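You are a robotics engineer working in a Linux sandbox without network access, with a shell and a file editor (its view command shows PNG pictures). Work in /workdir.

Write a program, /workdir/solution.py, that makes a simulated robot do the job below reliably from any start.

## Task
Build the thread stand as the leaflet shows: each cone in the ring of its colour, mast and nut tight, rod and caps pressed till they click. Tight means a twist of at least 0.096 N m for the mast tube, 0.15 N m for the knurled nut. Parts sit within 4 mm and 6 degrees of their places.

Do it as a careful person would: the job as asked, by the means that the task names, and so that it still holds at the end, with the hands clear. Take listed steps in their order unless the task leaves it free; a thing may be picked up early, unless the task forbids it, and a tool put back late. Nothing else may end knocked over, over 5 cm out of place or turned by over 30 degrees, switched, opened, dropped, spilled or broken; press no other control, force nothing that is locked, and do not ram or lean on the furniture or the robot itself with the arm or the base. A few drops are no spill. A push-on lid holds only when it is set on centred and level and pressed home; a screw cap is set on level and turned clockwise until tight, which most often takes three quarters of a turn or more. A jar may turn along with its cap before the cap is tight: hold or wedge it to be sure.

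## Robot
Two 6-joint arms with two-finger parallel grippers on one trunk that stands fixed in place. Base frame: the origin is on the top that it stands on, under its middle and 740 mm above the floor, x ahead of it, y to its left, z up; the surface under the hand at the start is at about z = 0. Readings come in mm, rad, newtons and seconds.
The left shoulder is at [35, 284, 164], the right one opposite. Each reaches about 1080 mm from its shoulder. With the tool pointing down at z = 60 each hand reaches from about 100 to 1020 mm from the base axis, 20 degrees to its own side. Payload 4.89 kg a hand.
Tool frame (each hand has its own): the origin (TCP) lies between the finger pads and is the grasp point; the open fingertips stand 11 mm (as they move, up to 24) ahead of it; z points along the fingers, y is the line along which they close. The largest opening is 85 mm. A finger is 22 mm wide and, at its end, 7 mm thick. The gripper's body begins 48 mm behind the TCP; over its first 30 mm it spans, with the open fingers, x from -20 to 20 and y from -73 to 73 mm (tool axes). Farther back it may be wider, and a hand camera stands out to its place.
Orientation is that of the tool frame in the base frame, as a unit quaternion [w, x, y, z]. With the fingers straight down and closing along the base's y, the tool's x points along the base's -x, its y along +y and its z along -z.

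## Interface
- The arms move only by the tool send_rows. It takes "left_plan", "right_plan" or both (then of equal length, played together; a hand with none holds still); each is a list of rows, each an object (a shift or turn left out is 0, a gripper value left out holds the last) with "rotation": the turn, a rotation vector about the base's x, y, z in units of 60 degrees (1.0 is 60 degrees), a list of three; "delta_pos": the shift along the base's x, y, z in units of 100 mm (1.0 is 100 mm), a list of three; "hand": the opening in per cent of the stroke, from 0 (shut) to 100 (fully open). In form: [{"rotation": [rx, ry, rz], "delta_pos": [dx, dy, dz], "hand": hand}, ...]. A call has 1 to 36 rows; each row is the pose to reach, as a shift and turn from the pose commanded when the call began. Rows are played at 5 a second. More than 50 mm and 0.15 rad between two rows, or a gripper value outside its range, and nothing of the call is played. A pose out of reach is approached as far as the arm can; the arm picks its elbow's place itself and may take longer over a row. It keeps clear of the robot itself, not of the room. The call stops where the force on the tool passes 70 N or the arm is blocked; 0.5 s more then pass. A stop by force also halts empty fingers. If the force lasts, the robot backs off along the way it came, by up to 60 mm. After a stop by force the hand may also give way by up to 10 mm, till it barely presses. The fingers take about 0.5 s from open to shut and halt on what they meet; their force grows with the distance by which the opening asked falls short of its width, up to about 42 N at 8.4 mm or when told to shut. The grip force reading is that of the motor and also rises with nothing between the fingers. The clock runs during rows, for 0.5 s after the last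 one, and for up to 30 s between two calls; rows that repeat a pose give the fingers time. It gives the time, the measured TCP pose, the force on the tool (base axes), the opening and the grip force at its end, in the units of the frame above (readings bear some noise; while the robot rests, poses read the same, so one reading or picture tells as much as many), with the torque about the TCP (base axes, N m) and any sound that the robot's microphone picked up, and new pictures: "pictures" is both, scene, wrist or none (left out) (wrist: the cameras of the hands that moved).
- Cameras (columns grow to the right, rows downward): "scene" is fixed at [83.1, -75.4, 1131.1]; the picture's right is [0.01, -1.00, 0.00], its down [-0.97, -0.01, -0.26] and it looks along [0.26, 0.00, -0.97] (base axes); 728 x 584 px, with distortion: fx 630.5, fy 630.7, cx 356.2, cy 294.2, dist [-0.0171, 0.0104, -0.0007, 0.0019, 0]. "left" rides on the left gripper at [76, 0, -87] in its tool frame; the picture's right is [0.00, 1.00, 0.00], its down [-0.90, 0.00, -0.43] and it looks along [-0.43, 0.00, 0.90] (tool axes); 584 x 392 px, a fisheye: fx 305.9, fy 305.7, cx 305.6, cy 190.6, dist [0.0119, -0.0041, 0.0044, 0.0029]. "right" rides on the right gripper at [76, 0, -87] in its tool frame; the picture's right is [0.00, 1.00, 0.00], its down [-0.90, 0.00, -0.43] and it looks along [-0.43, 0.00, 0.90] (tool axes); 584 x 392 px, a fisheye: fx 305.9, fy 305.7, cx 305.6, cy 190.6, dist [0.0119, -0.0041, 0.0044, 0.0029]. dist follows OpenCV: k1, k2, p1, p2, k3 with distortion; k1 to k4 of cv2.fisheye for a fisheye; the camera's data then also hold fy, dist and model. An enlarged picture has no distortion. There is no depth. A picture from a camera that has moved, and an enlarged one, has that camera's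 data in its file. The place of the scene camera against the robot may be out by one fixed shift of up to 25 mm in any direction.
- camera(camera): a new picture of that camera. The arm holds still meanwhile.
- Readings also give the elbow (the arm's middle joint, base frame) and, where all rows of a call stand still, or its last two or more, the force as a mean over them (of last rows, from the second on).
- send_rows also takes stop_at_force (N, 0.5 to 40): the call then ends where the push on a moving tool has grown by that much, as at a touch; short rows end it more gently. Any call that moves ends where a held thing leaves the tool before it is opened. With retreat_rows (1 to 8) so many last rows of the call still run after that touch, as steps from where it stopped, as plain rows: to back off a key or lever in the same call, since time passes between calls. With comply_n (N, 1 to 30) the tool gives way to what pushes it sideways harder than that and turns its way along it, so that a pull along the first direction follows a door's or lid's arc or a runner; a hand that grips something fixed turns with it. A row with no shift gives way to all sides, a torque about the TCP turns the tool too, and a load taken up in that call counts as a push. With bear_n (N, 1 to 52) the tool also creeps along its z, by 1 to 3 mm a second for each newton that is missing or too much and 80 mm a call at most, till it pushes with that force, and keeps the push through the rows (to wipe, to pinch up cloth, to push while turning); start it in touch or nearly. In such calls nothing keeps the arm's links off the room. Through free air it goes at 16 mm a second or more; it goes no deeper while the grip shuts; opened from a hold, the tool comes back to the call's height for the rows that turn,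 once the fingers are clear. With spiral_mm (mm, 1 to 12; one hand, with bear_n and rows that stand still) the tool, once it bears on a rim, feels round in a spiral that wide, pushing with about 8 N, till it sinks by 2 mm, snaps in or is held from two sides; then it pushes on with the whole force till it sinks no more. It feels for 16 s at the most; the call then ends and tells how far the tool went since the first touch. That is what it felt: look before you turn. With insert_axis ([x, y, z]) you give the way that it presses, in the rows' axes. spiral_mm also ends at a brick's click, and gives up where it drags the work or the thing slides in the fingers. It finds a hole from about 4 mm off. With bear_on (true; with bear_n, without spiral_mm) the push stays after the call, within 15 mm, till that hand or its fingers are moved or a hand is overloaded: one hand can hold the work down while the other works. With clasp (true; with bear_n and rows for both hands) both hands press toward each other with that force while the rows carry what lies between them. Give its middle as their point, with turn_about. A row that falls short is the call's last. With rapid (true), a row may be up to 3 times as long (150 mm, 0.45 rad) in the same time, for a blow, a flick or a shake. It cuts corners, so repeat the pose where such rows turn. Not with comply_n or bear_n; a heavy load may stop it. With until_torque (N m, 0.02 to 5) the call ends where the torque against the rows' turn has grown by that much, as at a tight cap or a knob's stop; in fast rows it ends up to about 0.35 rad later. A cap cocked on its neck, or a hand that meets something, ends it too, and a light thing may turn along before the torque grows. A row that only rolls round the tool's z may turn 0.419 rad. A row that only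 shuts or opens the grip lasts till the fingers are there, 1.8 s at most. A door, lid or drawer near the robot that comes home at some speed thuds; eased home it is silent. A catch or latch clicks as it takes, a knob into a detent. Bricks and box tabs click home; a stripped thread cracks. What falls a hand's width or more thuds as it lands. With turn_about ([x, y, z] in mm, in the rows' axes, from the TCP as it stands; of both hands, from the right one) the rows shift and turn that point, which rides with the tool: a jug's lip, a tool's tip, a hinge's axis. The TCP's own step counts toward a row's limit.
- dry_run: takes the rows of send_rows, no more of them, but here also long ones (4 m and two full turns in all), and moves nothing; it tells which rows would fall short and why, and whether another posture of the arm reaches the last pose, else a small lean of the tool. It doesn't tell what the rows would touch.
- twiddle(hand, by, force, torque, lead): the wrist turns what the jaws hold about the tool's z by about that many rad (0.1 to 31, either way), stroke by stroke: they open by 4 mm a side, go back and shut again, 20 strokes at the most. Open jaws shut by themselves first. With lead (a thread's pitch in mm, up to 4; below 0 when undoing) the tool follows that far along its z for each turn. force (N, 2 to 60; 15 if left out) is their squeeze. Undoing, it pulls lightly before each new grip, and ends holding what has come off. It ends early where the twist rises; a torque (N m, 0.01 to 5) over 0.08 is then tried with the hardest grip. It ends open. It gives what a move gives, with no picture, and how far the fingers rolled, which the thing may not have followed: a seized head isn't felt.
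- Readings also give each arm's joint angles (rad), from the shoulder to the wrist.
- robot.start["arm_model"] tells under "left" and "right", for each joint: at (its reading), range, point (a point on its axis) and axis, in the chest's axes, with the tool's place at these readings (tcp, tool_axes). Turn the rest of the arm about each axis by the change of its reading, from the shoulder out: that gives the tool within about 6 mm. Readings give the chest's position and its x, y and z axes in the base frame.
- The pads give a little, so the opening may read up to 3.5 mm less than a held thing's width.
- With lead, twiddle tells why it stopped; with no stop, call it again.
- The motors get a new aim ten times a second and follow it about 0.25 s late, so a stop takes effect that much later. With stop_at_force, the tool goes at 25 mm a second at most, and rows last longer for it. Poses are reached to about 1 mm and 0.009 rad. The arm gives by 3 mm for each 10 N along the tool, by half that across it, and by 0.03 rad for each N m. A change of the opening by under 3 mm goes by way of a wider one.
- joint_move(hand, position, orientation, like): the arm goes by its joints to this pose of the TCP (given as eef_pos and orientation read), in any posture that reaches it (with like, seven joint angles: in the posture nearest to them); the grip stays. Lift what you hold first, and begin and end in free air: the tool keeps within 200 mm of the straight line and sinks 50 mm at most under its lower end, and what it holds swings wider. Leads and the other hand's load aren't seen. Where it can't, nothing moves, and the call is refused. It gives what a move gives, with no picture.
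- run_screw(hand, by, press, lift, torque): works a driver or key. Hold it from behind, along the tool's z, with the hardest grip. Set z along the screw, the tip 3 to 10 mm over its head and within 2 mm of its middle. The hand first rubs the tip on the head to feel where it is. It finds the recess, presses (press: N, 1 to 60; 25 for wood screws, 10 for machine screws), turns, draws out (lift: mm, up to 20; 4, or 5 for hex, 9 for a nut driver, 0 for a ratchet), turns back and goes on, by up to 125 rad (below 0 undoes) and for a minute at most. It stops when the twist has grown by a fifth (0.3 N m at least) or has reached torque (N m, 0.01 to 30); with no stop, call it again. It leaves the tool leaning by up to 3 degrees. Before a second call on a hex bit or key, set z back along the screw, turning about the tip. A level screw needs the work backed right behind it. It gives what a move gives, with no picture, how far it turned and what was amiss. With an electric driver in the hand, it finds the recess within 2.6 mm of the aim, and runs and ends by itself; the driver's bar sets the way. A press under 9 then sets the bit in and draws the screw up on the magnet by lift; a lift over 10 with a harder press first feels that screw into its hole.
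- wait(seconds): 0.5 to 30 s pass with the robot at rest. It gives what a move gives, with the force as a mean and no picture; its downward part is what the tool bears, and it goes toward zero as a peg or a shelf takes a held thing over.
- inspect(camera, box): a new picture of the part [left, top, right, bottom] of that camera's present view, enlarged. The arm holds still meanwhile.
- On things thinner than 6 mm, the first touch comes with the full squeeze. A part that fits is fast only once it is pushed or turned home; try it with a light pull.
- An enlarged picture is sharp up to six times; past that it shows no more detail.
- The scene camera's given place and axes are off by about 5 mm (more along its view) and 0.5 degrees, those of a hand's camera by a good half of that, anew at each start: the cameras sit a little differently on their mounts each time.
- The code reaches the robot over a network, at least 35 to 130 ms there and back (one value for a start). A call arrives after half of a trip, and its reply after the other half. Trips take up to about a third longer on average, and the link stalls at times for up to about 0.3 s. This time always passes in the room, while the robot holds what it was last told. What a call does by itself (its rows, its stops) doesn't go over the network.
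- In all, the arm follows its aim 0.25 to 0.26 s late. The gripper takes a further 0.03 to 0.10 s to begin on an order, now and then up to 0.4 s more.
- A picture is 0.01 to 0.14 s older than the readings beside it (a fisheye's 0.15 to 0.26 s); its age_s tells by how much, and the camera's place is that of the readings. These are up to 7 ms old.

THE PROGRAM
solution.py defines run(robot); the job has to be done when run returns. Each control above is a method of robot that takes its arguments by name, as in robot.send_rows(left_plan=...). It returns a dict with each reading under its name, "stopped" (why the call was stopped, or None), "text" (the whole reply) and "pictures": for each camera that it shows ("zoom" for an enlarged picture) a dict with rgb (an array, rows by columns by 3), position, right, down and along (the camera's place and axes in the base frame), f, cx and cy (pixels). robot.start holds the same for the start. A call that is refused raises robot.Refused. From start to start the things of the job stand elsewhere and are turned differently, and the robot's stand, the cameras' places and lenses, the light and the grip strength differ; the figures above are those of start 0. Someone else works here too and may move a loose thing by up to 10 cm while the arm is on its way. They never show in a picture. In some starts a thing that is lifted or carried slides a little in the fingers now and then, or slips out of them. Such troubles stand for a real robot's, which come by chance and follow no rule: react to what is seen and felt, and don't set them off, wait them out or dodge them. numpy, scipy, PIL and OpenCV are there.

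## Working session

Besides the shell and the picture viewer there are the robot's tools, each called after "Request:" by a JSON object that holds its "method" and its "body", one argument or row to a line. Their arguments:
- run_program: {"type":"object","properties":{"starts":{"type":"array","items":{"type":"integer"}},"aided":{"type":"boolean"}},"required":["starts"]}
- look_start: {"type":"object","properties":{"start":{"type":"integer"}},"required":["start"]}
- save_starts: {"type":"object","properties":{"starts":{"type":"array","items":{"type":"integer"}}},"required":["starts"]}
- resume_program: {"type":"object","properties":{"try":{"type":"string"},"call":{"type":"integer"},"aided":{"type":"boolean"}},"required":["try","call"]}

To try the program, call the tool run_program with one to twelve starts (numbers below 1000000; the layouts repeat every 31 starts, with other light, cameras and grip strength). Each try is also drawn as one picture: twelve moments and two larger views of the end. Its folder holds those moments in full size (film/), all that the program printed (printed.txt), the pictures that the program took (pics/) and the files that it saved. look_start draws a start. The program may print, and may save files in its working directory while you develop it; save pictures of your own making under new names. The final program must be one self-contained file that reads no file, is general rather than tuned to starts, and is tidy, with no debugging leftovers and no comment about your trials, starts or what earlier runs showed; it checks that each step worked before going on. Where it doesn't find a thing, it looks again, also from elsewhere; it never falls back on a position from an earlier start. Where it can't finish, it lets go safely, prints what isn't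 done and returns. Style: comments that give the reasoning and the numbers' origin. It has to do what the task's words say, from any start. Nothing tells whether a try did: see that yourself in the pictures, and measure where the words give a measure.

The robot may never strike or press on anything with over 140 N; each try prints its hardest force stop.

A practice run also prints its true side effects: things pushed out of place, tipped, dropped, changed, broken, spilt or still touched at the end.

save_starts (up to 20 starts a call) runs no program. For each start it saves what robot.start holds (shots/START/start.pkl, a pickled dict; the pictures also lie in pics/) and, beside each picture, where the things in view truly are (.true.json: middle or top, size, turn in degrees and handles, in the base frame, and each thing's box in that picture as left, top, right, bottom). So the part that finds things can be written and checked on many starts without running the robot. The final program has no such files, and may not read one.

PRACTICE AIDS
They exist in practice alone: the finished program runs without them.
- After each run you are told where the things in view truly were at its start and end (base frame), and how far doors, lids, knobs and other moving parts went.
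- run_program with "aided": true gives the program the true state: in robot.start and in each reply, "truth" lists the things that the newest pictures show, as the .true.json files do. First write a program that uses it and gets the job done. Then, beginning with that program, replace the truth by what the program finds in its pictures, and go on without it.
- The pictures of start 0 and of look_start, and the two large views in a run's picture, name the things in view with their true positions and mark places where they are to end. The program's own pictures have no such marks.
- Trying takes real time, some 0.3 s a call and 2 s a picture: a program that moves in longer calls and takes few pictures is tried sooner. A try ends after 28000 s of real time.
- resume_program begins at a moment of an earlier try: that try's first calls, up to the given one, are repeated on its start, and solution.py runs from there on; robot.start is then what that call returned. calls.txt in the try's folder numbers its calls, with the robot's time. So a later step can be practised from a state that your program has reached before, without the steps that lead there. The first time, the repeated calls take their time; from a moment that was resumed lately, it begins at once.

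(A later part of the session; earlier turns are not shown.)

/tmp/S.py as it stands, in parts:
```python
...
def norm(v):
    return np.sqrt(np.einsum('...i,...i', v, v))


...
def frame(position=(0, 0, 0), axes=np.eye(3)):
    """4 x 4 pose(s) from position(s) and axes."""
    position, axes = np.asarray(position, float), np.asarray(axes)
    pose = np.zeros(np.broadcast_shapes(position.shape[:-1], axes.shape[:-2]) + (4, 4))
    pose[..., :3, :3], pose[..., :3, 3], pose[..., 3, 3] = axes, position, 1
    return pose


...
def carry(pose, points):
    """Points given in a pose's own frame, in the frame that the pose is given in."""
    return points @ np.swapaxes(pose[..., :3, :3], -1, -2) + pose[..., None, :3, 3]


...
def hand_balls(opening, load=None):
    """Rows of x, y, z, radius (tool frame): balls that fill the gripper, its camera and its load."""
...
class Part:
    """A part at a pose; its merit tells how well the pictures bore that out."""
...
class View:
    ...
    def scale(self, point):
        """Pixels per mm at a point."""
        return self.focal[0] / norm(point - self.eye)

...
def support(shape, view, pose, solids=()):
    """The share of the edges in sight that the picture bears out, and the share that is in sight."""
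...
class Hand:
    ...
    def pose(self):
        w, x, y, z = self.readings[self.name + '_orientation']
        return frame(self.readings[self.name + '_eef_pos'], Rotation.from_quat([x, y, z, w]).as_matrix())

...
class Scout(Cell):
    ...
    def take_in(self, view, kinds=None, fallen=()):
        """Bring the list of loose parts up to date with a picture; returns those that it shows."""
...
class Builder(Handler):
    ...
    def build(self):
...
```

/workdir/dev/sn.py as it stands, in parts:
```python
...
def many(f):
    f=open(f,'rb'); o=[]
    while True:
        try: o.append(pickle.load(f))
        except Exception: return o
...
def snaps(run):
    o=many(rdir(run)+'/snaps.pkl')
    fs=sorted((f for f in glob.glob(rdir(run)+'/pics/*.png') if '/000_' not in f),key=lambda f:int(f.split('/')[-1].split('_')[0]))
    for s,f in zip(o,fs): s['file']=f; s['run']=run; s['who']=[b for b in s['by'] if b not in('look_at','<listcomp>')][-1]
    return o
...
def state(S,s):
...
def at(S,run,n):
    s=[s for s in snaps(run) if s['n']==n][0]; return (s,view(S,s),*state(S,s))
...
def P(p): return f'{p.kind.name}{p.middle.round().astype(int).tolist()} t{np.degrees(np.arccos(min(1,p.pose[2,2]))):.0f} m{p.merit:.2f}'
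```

View /tmp/m.png

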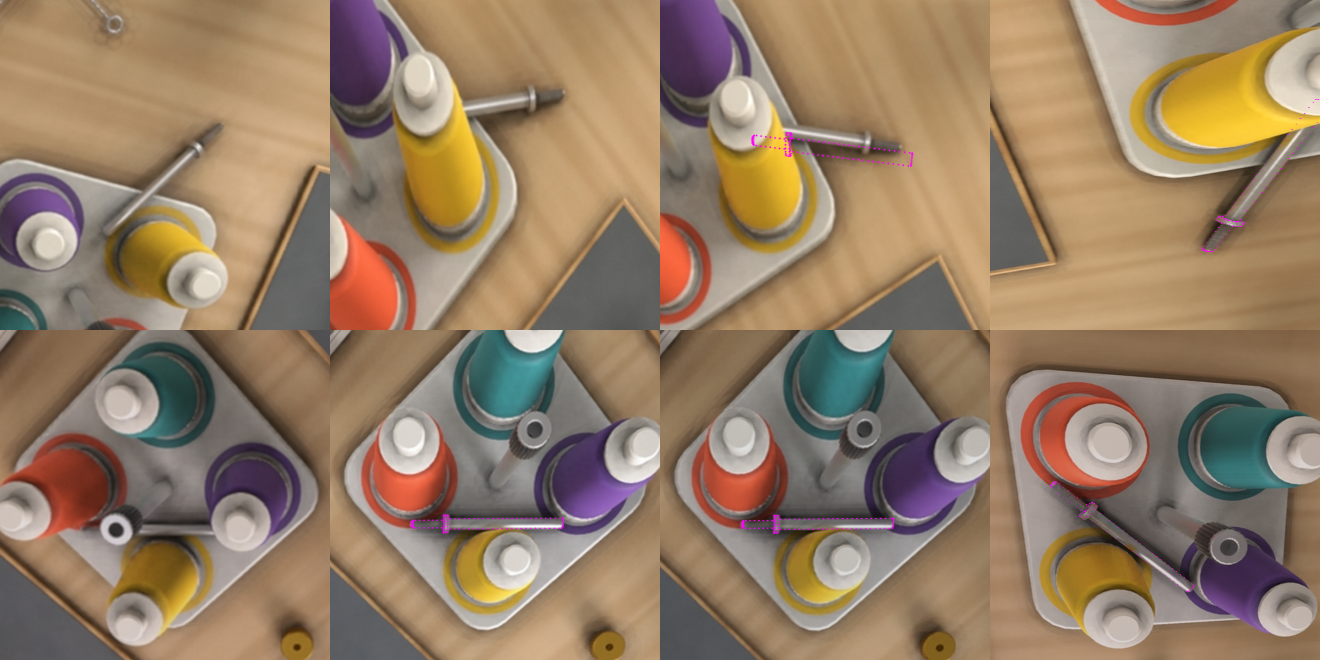

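```bash
cd /workdir/dev; export OMP_NUM_THREADS=1 OPENBLAS_NUM_THREADS=1; cat > /tmp/t11.py <<'EOF'
import sys,time,re; sys.path.insert(0,'/workdir/dev')
from sn import *
S=build()
for run in sorted(glob.glob('/workdir/runs/02[13]_start*')):
    txt=open(run+'/out.txt').read().split('\n'); ss=None
    for i,l in enumerate(txt):
        if 'line F8' in l and 'foot' not in l:
            n=int(l[1:].split()[0]); bad='met something' in txt[i+1]
            if ss is None: ss=snaps(run); C={c[0]:c for c in many(run+'/calls.pkl')}
            s=[s for s in ss if s['n']<n][-1]; b,h=state(S,s); h.readings.update(C[n][3]); inv=np.linalg.inv(h.pose); B=S.hand_balls(h.opening); hit=False
            for p in b.parts:
                if p.kind.height>90 and S.norm((p.middle-h.pose[:3,3])[:2])>30:
                    q=S.carry(inv@p.pose,p.kind.points); g=(S.norm(q[:,None]-B[:,:3])-B[:,3]).min()
                    if g<(28 if bad else 14): hit=True; print(run[-10:-8],run[-2:],n,'BAD' if bad else 'ok',p.kind.name,'top',S.carry(inv@p.pose,S.UP*p.kind.height)[0].round(),'gap %.0f'%g,'open %.0f'%h.opening)
            if bad and not hit: print(run[-10:-8],run[-2:],n,'BAD other',l[:70],[t for t in txt[i-3:i] if 'pin_down' in t])
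EOF
python3 /tmp/t11.py; cat > /tmp/t12.py <<'EOF'
import sys; sys.path.insert(0,'/workdir/dev')
from sn import *
S=build()
sw=S.sweep
def f(shape,view,seeds,reach):
    r=sw(shape,view,seeds,reach)
    if len(seeds)>50: print('  rough',len(r),[S.carry(p,shape.middle)[0,:2].round().tolist() for p in r[:10]])
    return r
S.sweep=f; cf=S.close_fit
def g(kind,views,pose,*a,**k):
    r=cf(kind,views,pose,*a,**k)
    if S.norm(S.Part(kind,r).middle-(262,-30,10))<40: print('  ',P(S.Part(kind,r)),[round(S.support(kind,v,r@S.frame(w*S.UP))[0],2) for w in (0,-45,45)])
    return r
S.close_fit=g
for n in (909,920,934):
    s,v,b,h=at(S,'023_93',n); print(n,v.scale(np.array([262,-30,10]))); b.take_in(v,[S.ROD],[S.ROD])
EOF
python3 /tmp/t12.py | sed 's/np.float64//g; s/\.0\b//g'
```

```text
21 55 359 BAD other [359 525s] line F8 touch short[1.0, 0.2, 4.0] F[-0.2, -0.7, 2.7]  ['[356 518s] pin_down pad[181, 125, 6] t0 m0.83 d[0.1, 0.1, 0.4] ']
21 58 596 ok yellow cone top [-21.   1.  -2.] gap 10 open 66
21 59 650 BAD other [650 920s] line F8 touch short[2.6, -0.9, 98.5] F[-0.6, -0.3, 0.1]  ['[647 917s] pin_down holder[364, -116, 27] t0 m0.89 d[0.1, 0.0, -0.0] ']
23 40 724 BAD rod top [-52.  18. -86.] gap 16 open 38
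23 60 747 ok rod top [-45.  20. -92.] gap 9 open 38
23 86 647 BAD rod top [-48.   6. -84.] gap 10 open 37
23 86 664 BAD rod top [-45. -17. -84.] gap 10 open 38
23 93 639 ok red cone top [25. -1.  4.] gap 10 open 66
909 0.9963636114190042
  rough 105 [[262, -33], [264, -36], [259, -32], [262, -33], [266, -34], [263, -32], [265, -35], [256, 73], [442, 68], [289, -9]]
   rod[259, -32, 10] t81 m1.00 [(0.47), (0.42), (0.15)]
   rod[262, -35, 11] t89 m1.00 [(0.6), (0.42), (0.25)]
   rod[259, -32, 10] t81 m1.00 [(0.47), (0.42), (0.15)]
   rod[259, -32, 10] t81 m1.00 [(0.48), (0.41), (0.15)]
   rod[262, -35, 11] t89 m1.00 [(0.6), (0.42), (0.25)]
   rod[263, -33, 10] t80 m1.00 [(0.47), (0.43), (0.18)]
   rod[263, -34, 10] t90 m1.00 [(0.43), (0.3), (0.21)]
920 0.9513295859337639
  rough 105 [[255, -22], [396, -72], [610, 45], [241, -20], [397, -71], [608, 45], [397, -72], [358, 25], [610, 45], [264, -43]]
   rod[254, -22, 10] t93 m1.00 [(0.44), (0.29), (0.34)]
   rod[242, -18, 10] t79 m1.00 [(0.46), (0.36), (0.27)]
934 0.9282944386250344
  rough 105 [[242, -18], [244, -16], [237, -18], [238, -17], [245, -15], [266, -40], [267, -39], [262, -27], [457, -66], [237, -18]]
   rod[240, -19, 10] t84 m1.00 [(0.41), (0.36), (0.22)]
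   rod[240, -18, 10] t84 m1.00 [(0.4), (0.35), (0.22)]
   rod[236, -18, 10] t82 m1.00 [(0.36), (0.36), (0.16)]
   rod[239, -18, 10] t83 m1.00 [(0.38), (0.36), (0.22)]
   rod[245, -17, 10] t79 m1.00 [(0.39), (0.32), (0.21)]
   rod[267, -42, 10] t91 m1.00 [(0.45), (0.34), (0.3)]
   rod[267, -42, 10] t91 m1.00 [(0.45), (0.34), (0.3)]
   rod[260, -25, 10] t90 m1.00 [(0.52), (0.35), (0.38)]
```

```bash
cd /workdir && ls && ls dev dev/p && wc -l dev/p/*
```

```text
dev
pics
runs
shots
solution.py
start0
v
dev:
build.sh
cal.py
cal0_left.npy
cal0_right.npy
calls.py
ctx.sh
ds.py
ed.py
fake.py
guard.py
lint.py
meas.py
mont.py
p
p_021
pecks.py
plan_test.py
probe.py
reach.py
room.py
show.py
sn.py
stat1.py
stats.py
stats2.py
sum.sh
survey_run.py
t1.py
t2.py
t3.py
t4.py
t5.py
t6.py
t7.py
t8.py
vx.py
x1.py
x2.py
x3.py
x4.py
x5.py
x6.py
x7.py
xlib.py

dev/p:
p0_head.py
p1_arm.py
p2a_shapes.py
p2b_bench.py
p3a_view.py
p3b_fit.py
p4_find.py
p5_hand.py
p6_cell.py
p7a_scout.py
p7b_handler.py
p8_builder.py
p9_dev.py
   104 dev/p/p0_head.py
   213 dev/p/p1_arm.py
   204 dev/p/p2a_shapes.py
    49 dev/p/p2b_bench.py
    79 dev/p/p3a_view.py
   134 dev/p/p3b_fit.py
   205 dev/p/p4_find.py
   188 dev/p/p5_hand.py
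   239 dev/p/p6_cell.py
   207 dev/p/p7a_scout.py
   266 dev/p/p7b_handler.py
   347 dev/p/p8_builder.py
   120 dev/p/p9_dev.py
  2355 total
```

```bash
cd /workdir && cat dev/p/p0_head* dev/p/p1_arm* dev/p/p2a_shapes*
```

```text
"""Build the thread stand in the leaflet's order.

Mast, four pads, four holders, four cones, four caps, rod, guide, nut.

The hand cameras are calibrated on the rings of the base and then survey the
table. Each part is found again from close by, gripped, measured in the fingers
and fed onto its pin with a light touch; depth, clicks, twist and a last picture
tell whether it sits. Lengths are in mm and angles in rad, in the base frame
unless a comment says otherwise.
"""
import contextlib
import itertools
import re
from collections import namedtuple

import cv2
import numpy as np
from scipy import ndimage
from scipy.spatial import ConvexHull
from scipy.spatial.transform import Rotation


class Trouble(Exception):
    """A step did not work; the caller may try again in another way."""


# --------------------------------------------------------------------- geometry

UP = np.array([0.0, 0.0, 1.0])
FINGERS_DOWN = np.diag([-1.0, 1.0, -1.0])


def norm(v):
    return np.sqrt(np.einsum('...i,...i', v, v))


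def unit(v):
    v = np.asarray(v, float)
    return v / np.maximum(norm(v), 1e-12)[..., None]


def rotation(vector):
    return Rotation.from_rotvec(vector).as_matrix()


def turn_of(matrix):
    return Rotation.from_matrix(matrix).as_rotvec()


def about(axis, angle):
    """Rotation(s) about x, y or z (axis 0, 1 or 2)."""
    return rotation(np.multiply.outer(angle, np.eye(3)[axis]))


def angle_between(a, b):
    return np.arctan2(norm(np.cross(a, b)), np.einsum('...i,...i', a, b))


def swing(a, b):
    """The shortest rotation that takes direction a to direction b."""
    axis = np.cross(a, b)
    if norm(axis) < 1e-9:
        axis = np.cross(a, np.eye(3)[np.argmin(np.abs(a))])
    return rotation(unit(axis) * angle_between(a, b))


def wrap(angle, period=2 * np.pi):
    return (angle + period / 2) % period - period / 2


def frame(position=(0, 0, 0), axes=np.eye(3)):
    """4 x 4 pose(s) from position(s) and axes."""
    position, axes = np.asarray(position, float), np.asarray(axes)
    pose = np.zeros(np.broadcast_shapes(position.shape[:-1], axes.shape[:-2]) + (4, 4))
    pose[..., :3, :3], pose[..., :3, 3], pose[..., 3, 3] = axes, position, 1
    return pose


def shifted(pose, shift):
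    return frame(pose[..., :3, 3] + shift, pose[..., :3, :3])


def turned_about(pose, point, axes):
    return frame(point, axes) @ shifted(pose, -point)


def carry(pose, points):
    """Points given in a pose's own frame, in the frame that the pose is given in."""
    return points @ np.swapaxes(pose[..., :3, :3], -1, -2) + pose[..., None, :3, 3]


def blend(a, b, fractions):
    """Poses on the straight way from a to b."""
    fractions = np.asarray(fractions, float)[:, None]
    turn = turn_of(b[:3, :3] @ a[:3, :3].T)
    return frame(a[:3, 3] + fractions * (b[:3, 3] - a[:3, 3]), rotation(fractions * turn) @ a[:3, :3])


def circle(count):
    """Unit vectors evenly round the z axis."""
    angles = np.arange(count) * 2 * np.pi / count
    return np.stack([np.cos(angles), np.sin(angles), 0 * angles], -1)


# ------------------------------------------------------------ arms and clearance

# Link lengths as robot.start["arm_model"] gives them. The right arm is the
# left one mirrored in y; "side" is +1 for the left and -1 for the right.
SHOULDER = np.array([60.0, 420.0, 164.0])
UPPER_ARM, FOREARM, WRIST_ASIDE, WRIST_OUT, WRIST_TO_TCP = 425.0, 392.0, 134.0, 100.0, 242.0
# The joints' ranges less a margin. The elbow is kept bent and the fifth joint
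# within 70 degrees of its middle, away from the singular postures.
JOINT_LOW = np.array([-2.85, -1.5, 0.35, -0.4, 0.35, -2.95])
JOINT_HIGH = np.array([2.85, 1.8, 2.75, 3.5, 2.8, 2.95])
PALM = 48.0  # the gripper's body begins this far behind the TCP
WIDEST = 85.0
SELF_GAP = 30.0  # the robot refuses to bring its own parts closer together than this


def joints_for(side, poses):
    """Joint angles (elbow up) for tool poses, and which poses are within reach."""
    mirror = np.array([1.0, side, 1.0])
    axes = poses[:, :3, :3] * np.outer(mirror, mirror)
    wrist = poses[:, :3, 3] * mirror - WRIST_TO_TCP * axes[:, :, 2] - SHOULDER
    out = np.sqrt(np.maximum(norm(wrist[:, :2]) ** 2 - WRIST_ASIDE ** 2, 0))
    heading = wrap(np.arctan2(wrist[:, 1], wrist[:, 0]) + np.arctan2(WRIST_ASIDE, out))
    rest = about(2, -heading) @ axes @ FINGERS_DOWN
    pitch = np.arctan2(rest[:, 0, 2], rest[:, 2, 2])
    reach, height = out - WRIST_OUT * np.cos(pitch), wrist[:, 2] + WRIST_OUT * np.sin(pitch)
    bend = (reach ** 2 + height ** 2 - UPPER_ARM ** 2 - FOREARM ** 2) / (2 * UPPER_ARM * FOREARM)
    elbow = np.arccos(np.clip(bend, -1, 1))
    lift = np.arctan2(reach, height) - np.arctan2(FOREARM * np.sin(elbow),
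                                                  UPPER_ARM + FOREARM * np.cos(elbow))
    joints = np.stack([-heading, lift, elbow, lift + elbow - pitch,
                       np.arccos(np.clip(rest[:, 1, 2], -1, 1)),
                       np.arctan2(rest[:, 1, 0], rest[:, 1, 1])], -1)
    return joints, (out > 80) & ((joints > JOINT_LOW) & (joints < JOINT_HIGH)).all(1)


def arm_links(side, joints):
    """Tool poses for joint angles, and the links as {name: (end, end, radius)}."""
    heading, lift, elbow, wrist1, wrist2, wrist3 = joints.T
    mirror = np.array([1.0, side, 1.0])
    plane, pitch = about(2, -heading), about(1, lift + elbow - wrist1)
    axes = pitch @ about(0, wrist2 - np.pi / 2) @ about(2, wrist3) @ FINGERS_DOWN
    knee = UPPER_ARM * about(1, lift)[:, :, 2]
    cuff = knee + FOREARM * about(1, lift + elbow)[:, :, 2]
    wrist, along = cuff + WRIST_OUT * pitch[:, :, 0], axes[:, :, 2]

    def at(point, aside):
        return (np.einsum('nij,nj->ni', plane, point - [0, aside, 0]) + SHOULDER) * mirror

    # Housings and their radii were measured in pictures of the arms.
    links = {'shoulder': (at(0 * knee, 0), at(0 * knee, 155), 61),
             'upper arm': (at(0 * knee, 138), at(knee, 138), 52),
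             'elbow': (at(knee, 150), at(knee, 20), 60),
             'forearm': (at(knee, 7), at(cuff, 7), 40),
             'wrist 1': (at(cuff, -13), at(cuff, WRIST_ASIDE), 41),
             'wrist 2': (at(cuff - 20 * pitch[:, :, 0], WRIST_ASIDE), at(wrist, WRIST_ASIDE), 41),
             'wrist 3': (at(wrist - 20 * along, WRIST_ASIDE), at(wrist + 100 * along, WRIST_ASIDE), 41)}
    poses = frame(at(wrist + WRIST_TO_TCP * along, WRIST_ASIDE), plane @ axes * np.outer(mirror, mirror))
    return poses, links


def link_balls(links, names=None):
    """Centres (poses x balls x 3) and radii of balls that fill the named links."""
    centres, radii = [], []
    for name in names or links:
        a, b, radius = links[name]
        steps = np.linspace(0, 1, int(norm(b[0] - a[0]) / radius * 1.3) + 2)
        centres.append(a[:, None] + steps[:, None] * (b - a)[:, None])
        radii += [radius] * len(steps)
    return np.concatenate(centres, 1), np.array(radii, float)


def fingertip(opening):
    """How far the tips stand ahead of the TCP: 11 mm open, 24 shut, on a 57 mm link."""
    return np.sqrt(57.15 ** 2 - (opening / 2 - 5.3) ** 2) - 32.4


def hand_balls(opening, load=None):
    """Rows of x, y, z, radius (tool frame): balls that fill the gripper, its camera and its load."""
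    half, tip = opening / 2, fingertip(opening)
    finger = [(x, half + 3.5, tip - back, 3.5)
              for x in (-7.5, -2.5, 2.5, 7.5) for back in (3.5, 9, 14.5, 20, 27, 34)]
    finger += [(x, half + y, tip, 0) for x in (-11, 11) for y in (0, 7)]
    finger += [(x, half + y, tip - back, radius) for x in (-4, 4)
               for y, back, radius in ((7, 22, 7), (8, 31, 8), (10, 41, 10))]
    knuckle, hinge = np.array([half + 23, tip - 53]), np.array([52 + half / 6, -64 - half / 1.9])
    inner, root = np.array([half + 8, tip - 46]), np.array([13, -70])
    for part in np.linspace(0, 1, 4):
        finger += [(x, *(knuckle + part * (hinge - knuckle)), 11) for x in (-9, 9)]
        finger += [(x, *(inner + part * (root - inner)), 9) for x in (-12, 12)]
    finger = np.array(finger, float)
    body = [(x, y, -PALM - 12, 12) for x in (-9, 0, 9) for y in (-12, 0, 12)]
    body += [(0, -22, -88, 27), (0, 22, -88, 27), (0, 0, -102, 39), (0, 0, -122, 39)]
    camera = [(81, 0, -98, 23), (62, 0, -110, 11), (47, 0, -118, 11)]
    return np.concatenate([finger, finger * [1, -1, 1, 1], body, camera] + [load] * (load is not None))


class Solid:
    """An obstacle: a box or cylinder, or a capsule if rounded."""

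    def __init__(self, pose, half, cylinder=False, rounding=0.0):
        self.pose, self.half = pose, np.array(half, float)
        self.cylinder, self.rounding = cylinder, rounding

    @classmethod
    def box(cls, low, high):
        low, high = np.array(low, float), np.array(high, float)
        return cls(frame((low + high) / 2), (high - low) / 2)

    @classmethod
    def rod(cls, a, b, radius, rounded=False):
        a, b = np.array(a, float), np.array(b, float)
        rounding = radius if rounded else 0.0
        return cls(frame((a + b) / 2, swing(UP, unit(b - a))), (radius - rounding, norm(b - a) / 2),
                   True, rounding)

    def distance(self, points):
        local = np.abs((points - self.pose[:3, 3]) @ self.pose[:3, :3])
        if self.cylinder:
            local = np.stack([norm(local[..., :2]), local[..., 2]], -1)
        over = local - self.half
        return norm(np.maximum(over, 0)) + np.minimum(over.max(-1), 0) - self.rounding

    def cuts(self, points, eye):
        """Which of the lines from the points to the eye pass through the solid."""
        starts, ways = (points - self.pose[:3, 3]) @ self.pose[:3, :3], (eye - points) @ self.pose[:3, :3] + 1e-9
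        half = self.half + self.rounding
        if self.cylinder:
            speed = norm(ways[:, :2])
            nearest = -(starts * ways)[:, :2].sum(1) / speed ** 2
            chord = np.sqrt(np.maximum(half[0] ** 2 - norm((starts + nearest[:, None] * ways)[:, :2]) ** 2, 0))
            middles = np.c_[nearest, -starts[:, 2] / ways[:, 2]]
            widths = np.c_[chord / speed, half[1] / abs(ways[:, 2])]
        else:
            middles, widths = -starts / ways, half / abs(ways)
        return np.maximum((middles - widths).max(1), 0) < np.minimum((middles + widths).min(1), 1)


def gap(centres, radii, solids, enough=40.0):
    """For each set of balls, the least distance to the solids (at most `enough`)."""
    least = np.full(len(centres), enough)
    middles = centres.mean(1)
    spans = (norm(centres - middles[:, None]) + radii).max(1)
    for solid in solids:
        near = np.flatnonzero(solid.distance(middles) - spans < least)
        if len(near):
            least[near] = np.minimum(least[near], (solid.distance(centres[near]) - radii).min(1))
    return least


def link_gap(centres, radii, link):
    a, b, radius = link
    way, offset = (b - a)[:, None], centres - a[:, None]
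    part = np.clip((offset * way).sum(-1) / (way * way).sum(-1), 0, 1)
    return (norm(offset - part[..., None] * way) - radii).min(1) - radius


def lowest(poses, opening, load=None):
    """Height of the lowest point of the hand and its load (balls in the tool frame)."""
    balls = hand_balls(opening, load)
    return (poses[:, 2, :3] @ balls[:, :3].T - balls[:, 3]).min(1) + poses[:, 2, 3]


PEDESTALS = {side: [Solid.rod(SHOULDER * (1, side, 0), SHOULDER * (1, side, 0) + top * UP, radius, rounded)
                    for top, radius, rounded in ((50, 75, False), (182, 62, True))] for side in (1, -1)}
CAMERA_POLE = [Solid.rod((-25, 0, 0), (-25, 0, 80), 58), Solid.box((-140, -35, 70), (62, 35, 116)),
               Solid.rod((-35, 0, 110), (-420, 0, 1150), 30)]


def clearance(side, poses, opening, solids, load=None, floor=-np.inf, self_gap=SELF_GAP):
    """Free space round arm, hand and load (balls in the tool frame); -inf out of reach.

    The links are modelled more roughly than the hand, so 10 mm are held back for them, and
    `self_gap` between parts of the robot. `floor` is a level that counts as solid for hand and load.
    """
    joints, reachable = joints_for(side, poses)
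    result = np.full(len(poses), -np.inf)
    if not reachable.any():
        return result
    links = arm_links(side, joints[reachable])[1]
    hand, laden = [(carry(poses[reachable], balls[:, :3]), balls[:, 3])
                   for balls in (hand_balls(opening), hand_balls(opening, load))]
    arm, wrist = link_balls(links, list(links)[1:]), link_balls(links, list(links)[4:])
    mount = PEDESTALS[-side] + CAMERA_POLE
    own = [gap(*hand, mount + PEDESTALS[side], 70.0), gap(*wrist, PEDESTALS[side], 70.0), gap(*arm, mount, 70.0)]
    own += [link_gap(*hand, links[name]) for name in ('shoulder', 'upper arm', 'forearm')]
    own += [link_gap(*wrist, links[name]) for name in ('shoulder', 'upper arm')]
    gaps = [np.min(own, 0) - self_gap, gap(*laden, solids), gap(*arm, solids, 50.0) - 10,
            3 * gap(*link_balls(links, ['shoulder']), solids),  # it only swings, and cuts no corners
            (laden[0][..., 2] - laden[1]).min(1) - floor]
    if load is not None:
        gaps += [gap(*laden, mount + PEDESTALS[side])] + [link_gap(*laden, links[name]) for name in list(links)[:4]]
    result[reachable] = np.min(gaps, 0)
    return result


def arm_balls(side, pose, opening):
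    """Rows of x, y, z, radius for a whole arm, to tell what it hides from a camera."""
    centres, radii = link_balls(arm_links(side, joints_for(side, pose[None])[0])[1])
    hand = hand_balls(opening)
    column = [(SHOULDER[0], side * SHOULDER[1], z, radius) for z, radius in ((10, 74), (60, 64), (110, 62))]
    return np.concatenate([np.c_[centres[0], radii], np.c_[carry(pose, hand[:, :3]), hand[:, 3]], column])


def behind(balls, eye, points):
    """Which points are hidden from the eye by one of the balls."""
    offsets = balls[:, :3] - eye
    ahead = norm(offsets) > balls[:, 3] + 5  # leaves out the camera's own housing
    offsets, radii = offsets[ahead], balls[ahead, 3]
    depths = unit(points - eye) @ offsets.T
    crossed = norm(offsets) ** 2 - depths ** 2 < (radii + 0.8) ** 2
    return (crossed & (depths > 0) & (depths < norm(points - eye)[..., None])).any(-1)


# ------------------------------------------------------------------- the things
# All sizes were measured in calibrated close-ups, to about 0.3 mm for the parts
# and 5 mm for the furniture. A part's own frame has z along its axis, from its foot.

Edges = namedtuple('Edges', 'points normals lengths outer paint')


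def turned(profile):
    """Corners of a convex piece turned from a profile of (radius, height)."""
    ring = circle(4 * int(4 + max(profile)[0] / 4))
    return np.concatenate([radius * ring + UP * height for radius, height in profile])


def all_round(corners, count):
    return [corners @ about(2, 2 * np.pi * k / count).T for k in range(count)]


class Shape:
    """What a thing looks like: convex pieces, and circles drawn on them, sampled along their edges.

    `painted` lists the pieces that have the thing's telling colour. `circles` holds
    (centre, radius, +1 facing up or -1 down, +1 if that colour is inside or -1 outside).
    """

    girth_doubt = 1e-4

    def __init__(self, pieces, circles, painted):
        self.planes, self.painted, rows = [], list(painted), []
        for index, corners in enumerate(pieces):
            hull = ConvexHull(corners)
            self.planes.append(np.unique(hull.equations.round(7), axis=0))
            for (face, corner), other in np.ndenumerate(hull.neighbors):
                normals = hull.equations[[face, other], :3]
                if face < other and normals[0] @ normals[1] < 0.9999:
                    a, b = corners[np.delete(hull.simplices[face], corner)]
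                    count = int(norm(b - a) / 4) + 1
                    rows += [(*(a + (k + 0.5) / count * (b - a)), *((b - a) / count), *normals.ravel(), index, 0)
                             for k in range(count)]
        for centre, radius, facing, paint in circles:
            ring = circle(int(16 + radius))
            rows += [(*(centre + radius * out), *np.cross(UP, out) * 2 * np.pi * radius / len(ring),
                      *UP * facing, *UP * facing, -1, paint) for out in ring]
        self.points, self.steps, self.face, self.other_face, rest = np.split(np.array(rows), (3, 6, 9, 12), 1)
        self.piece, self.paint = rest.astype(int).T
        self.sharp = ((self.face * self.other_face).sum(1) < 0.75) | (self.piece < 0)
        self.middle = (self.points.min(0) + self.points.max(0)) / 2 * UP
        self.span = norm(self.points - self.middle).max()

    def edges(self, view, pose):
        """The edges that the view should show of the thing at a pose.

        `normals` stand square to the edge and to the line of sight, `lengths` are foreshortened, `outer`
        marks the silhouette. `paint` is +1 where the colour ends along the normal, -1 where it begins.
        """
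        sight = (view.eye - pose[:3, 3]) @ pose[:3, :3] - self.points
        front, other_front = (self.face * sight).sum(1) > 0, (self.other_face * sight).sum(1) > 0
        use = (front != other_front) | (front & self.sharp)
        rim, points, sight, piece = (front != other_front)[use], self.points[use], unit(sight[use]), self.piece[use]
        shown, outer, on_paint = np.ones_like(rim), rim.copy(), np.zeros_like(rim)
        for index, planes in enumerate(self.planes):
            slopes = sight @ planes[:, :3].T
            cuts = -(points @ planes[:, :3].T + planes[:, 3] + 0.02) / np.where(slopes == 0, 1e-9, slopes)
            enter, leave = np.where(slopes < 0, cuts, -np.inf).max(1), np.where(slopes < 0, np.inf, cuts).min(1)
            crossed = (enter < leave) & (piece != index)
            shown &= ~(crossed & (leave > 0.1))
            outer &= ~crossed
            on_paint |= crossed & (index in self.painted)
        normals = np.cross(self.steps[use], sight)
        normals *= np.where(rim & ((normals * (self.face + self.other_face)[use]).sum(1) < 0), -1, 1)[:, None]
        paint = rim * (np.isin(piece, self.painted).astype(int) - on_paint) + self.paint[use]
        edges = Edges(carry(pose, points), unit(normals) @ pose[:3, :3].T, norm(normals), outer, paint)
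        return pick_edges(edges, shown)


def pick_edges(edges, which):
    return Edges(*(column[which] for column in edges))


class Kind(Shape):
    """A sort of part: turned sections (the first `coloured` of them in its colour), a bore, ribs or wire arms.

    `fallen` lists the tilts, other than upright, at which it comes to rest.
    """

    def __init__(self, name, colour, sections, bore, fallen, coloured=9, ribs=(), arms=()):
        self.name, self.colour, self.bore, self.fallen = name, colour, bore, fallen
        self.height = max(height for section in sections for _, height in section)
        self.sections = list(sections)
        self.wires = [(a + UP * 8, b + UP * 8) for a, b in arms]
        self.period = np.pi / 4 if ribs else np.pi / 2 if arms else None
        pieces = [turned(section) for section in sections]
        circles = [(UP * self.height, bore, 1, 0), (UP * 0, bore, -1, 0)] if bore else []
        if ribs:
            pieces += all_round(np.array([(r, y, z) for r, z in ribs for y in (-1.1, 1.1)]
                                         + [(7, y, z) for _, z in (ribs[0], ribs[-1]) for y in (-1.1, 1.1)]), 8)
            self.sections.append(ribs)
        painted = range(len(pieces))[:coloured + 8 * bool(ribs)]
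        for root, eye in self.wires:
            wire = turned([(1.2, 0), (1.2, norm(eye - root) - 5)]) @ swing(UP, unit(eye - root)).T + root
            pieces += [wire, turned([(5.6, -0.4), (5.6, 0.4)]) + eye]
            circles += [(eye + UP * 0.4 * facing, 3.2, facing, 0) for facing in (1, -1)]
        super().__init__(pieces, circles, painted)
        self.radius = max(radius for section in self.sections for radius, _ in section)
        self.sprawl = norm(self.points[:, :2]).max()
        self.girth_doubt = 0.3 / self.sprawl
        self.sparse = self.points[np.unique(np.rint(self.points / 10), axis=0, return_index=True)[1]]
        self.spot = UP * np.mean([height for section in sections[:coloured or 9] for _, height in section])

    def resting(self, place, tilt=0.0, heading=0.0):
        """Its pose with its middle over a place on a level surface."""
        axes = about(2, heading) @ about(1, tilt)
        return frame(place - axes @ self.middle * [1, 1, 0] - UP * (self.points @ axes[2]).min(), axes)


SPINDLES = 48.0 * np.array([[1, 1, 0], [-1, 1, 0], [-1, -1, 0], [1, -1, 0]])
BASE_TOP, RING_TOP, STUD_TOP, SPINDLE_TOP = 16.0, 16.4, 30.0, 142.0
RING_RADII = 31.0, 37.8
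COLOURS = 'red', 'teal', 'yellow', 'purple'

MAST = Kind('mast', None, [[(9.5, 122), (9.5, 148), (9.15, 150)], [(6, 0), (6, 122)]], 4.1, [1.55], coloured=0)
PAD = Kind('pad', 'white', [[(27, 0), (28, 1), (28, 11), (27, 12)]], 3.8, [1.57])
HOLDER = Kind('holder', 'black', [[(21, 0), (21, 3)], [(8, 3), (8, 38)]], 3.8, [1.75, 3.14],
              ribs=[(21, 3), (21, 11), (16.8, 34), (13, 38)])
CONES = {colour: Kind(colour + ' cone', colour, [[(25, 4), (28, 7), (21.5, 88), (17, 92)], [(28, 0), (28, 4)],
                                                  [(11.7, 92), (11.7, 100)]], 6.0, [1.65], coloured=1)
         for colour in COLOURS}
CAP = Kind('cap', 'white', [[(18, 0), (18, 3)], [(9, 3), (9, 17.2), (7.5, 18.7)]], 0.0, [2.13, 3.14])
ROD = Kind('rod', None, [[(4, 0), (4, 93)], [(7, 93), (7, 96)], [(3, 96), (3, 121), (2, 122)]], 0.0, [1.54],
           coloured=0)
GUIDE = Kind('guide', None, [[(12, 0), (13, 1), (13, 15), (12, 16)]], 3.6, [], coloured=0,
             arms=[(12.5 * unit(eye), eye) for eye in SPINDLES])
NUT = Kind('nut', 'yellow', [[(13.9, 4), (13.9, 15.2), (13.1, 16)], [(8, 0), (8, 4)]], 3.3, [1.57, 3.14])
BASE = Shape([turned([(3, BASE_TOP), (3, SPINDLE_TOP - 1.5), (1.6, SPINDLE_TOP)]) + place for place in SPINDLES],
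             [(place + UP * RING_TOP, radius, 1, paint)
              for place in SPINDLES for radius, paint in zip(RING_RADII, (-1, 1))], [])
SPINDLE_TIP = Shape([turned([(3, -14), (3, -1.5), (1.6, 0)])], [], [])
RINGS = SPINDLES[:, None] + np.mean(RING_RADII) * circle(24) + UP * (RING_TOP + 1)

ORDER = [MAST] + 4 * [PAD] + 4 * [HOLDER] + list(CONES.values()) + 4 * [CAP] + [ROD, GUIDE, NUT]

# Heights over the table: the top of the pin (or tube) that takes a part, the
# part's foot where it first meets resistance, and its foot when it is home.
Seat = namedtuple('Seat', 'pin touch home')
SEATS = {MAST: Seat(STUD_TOP, 21.0, BASE_TOP), PAD: Seat(SPINDLE_TOP, BASE_TOP, BASE_TOP),
         **{kind: Seat(SPINDLE_TOP, 28.0, 28.0) for kind in (HOLDER, *CONES.values())},
         CAP: Seat(SPINDLE_TOP, 130.0, 128.4), ROD: Seat(166.0, 142.0, 141.0),
         GUIDE: Seat(263.0, 237.0, 237.0), NUT: Seat(263.0, 259.0, 253.0)}


class Part:
    """A part at a pose; its merit tells how well the pictures bore that out."""

    def __init__(self, kind, pose, merit=1.0):
        self.kind, self.pose, self.merit = kind, pose, merit
        self.middle, self.points = carry(pose, kind.middle)[0], carry(pose, kind.sparse)
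        rods = [(UP * section[0][1], UP * section[-1][1], max(section)[0]) for section in kind.sections]
        for root, eye in kind.wires:
            rods += [(root, eye, 1.5), (eye - UP, eye + UP, 6)]
        self.solids = [Solid.rod(*carry(pose, np.array([a, b])), radius) for a, b, radius in rods]

    def distance(self, points):
        return min(solid.distance(points).min() for solid in self.solids)


class Stand:
    """The base and what is on its pins. A place is the number of a spindle, or CENTRE."""

    CENTRE, HALF = 4, 92.0

    def __init__(self, pose):
        self.pose = pose
        self.colours = None  # of the rings, spindle by spindle
        self.on_pins = []  # (kind, place)

    def at(self, place, height):
        return self.pose @ frame(np.vstack([SPINDLES, 0 * UP])[place] + UP * height)

    def part(self, kind, place):
        return Part(kind, self.at(place, SEATS[kind].home))

    def free_places(self, kind):
        if kind in CONES.values():
            places = [self.colours.index(kind.colour)]
        else:
            places = range(4) if SEATS[kind].pin == SPINDLE_TOP else [self.CENTRE]
        return [place for place in places if (kind, place) not in self.on_pins]

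    def top(self):
        return max([SPINDLE_TOP] + [SEATS[kind].home + kind.height for kind, _ in self.on_pins])

    def plate(self):
        return Solid(self.at(self.CENTRE, BASE_TOP / 2), (self.HALF, self.HALF, BASE_TOP / 2))

    def uprights(self, without=None):
        solids = [Solid.rod(self.at(place, BASE_TOP)[:3, 3], self.at(place, top)[:3, 3], radius)
                  for place, (top, radius) in enumerate(4 * [(SPINDLE_TOP, 2.9)] + [(STUD_TOP, 4)])]
        return solids + [solid for entry in self.on_pins if entry != without for solid in self.part(*entry).solids]

    def claims(self, part):
        """Whether a seemingly loose part is really one on a pin, or the white inside of a ring."""
        pins = carry(self.pose, SPINDLES[:, None] + np.outer(np.arange(BASE_TOP, SPINDLE_TOP, 2), UP))
        return part.distance(pins) < -4 or any(solid.distance(part.middle) < 3 for solid in self.uprights())
```

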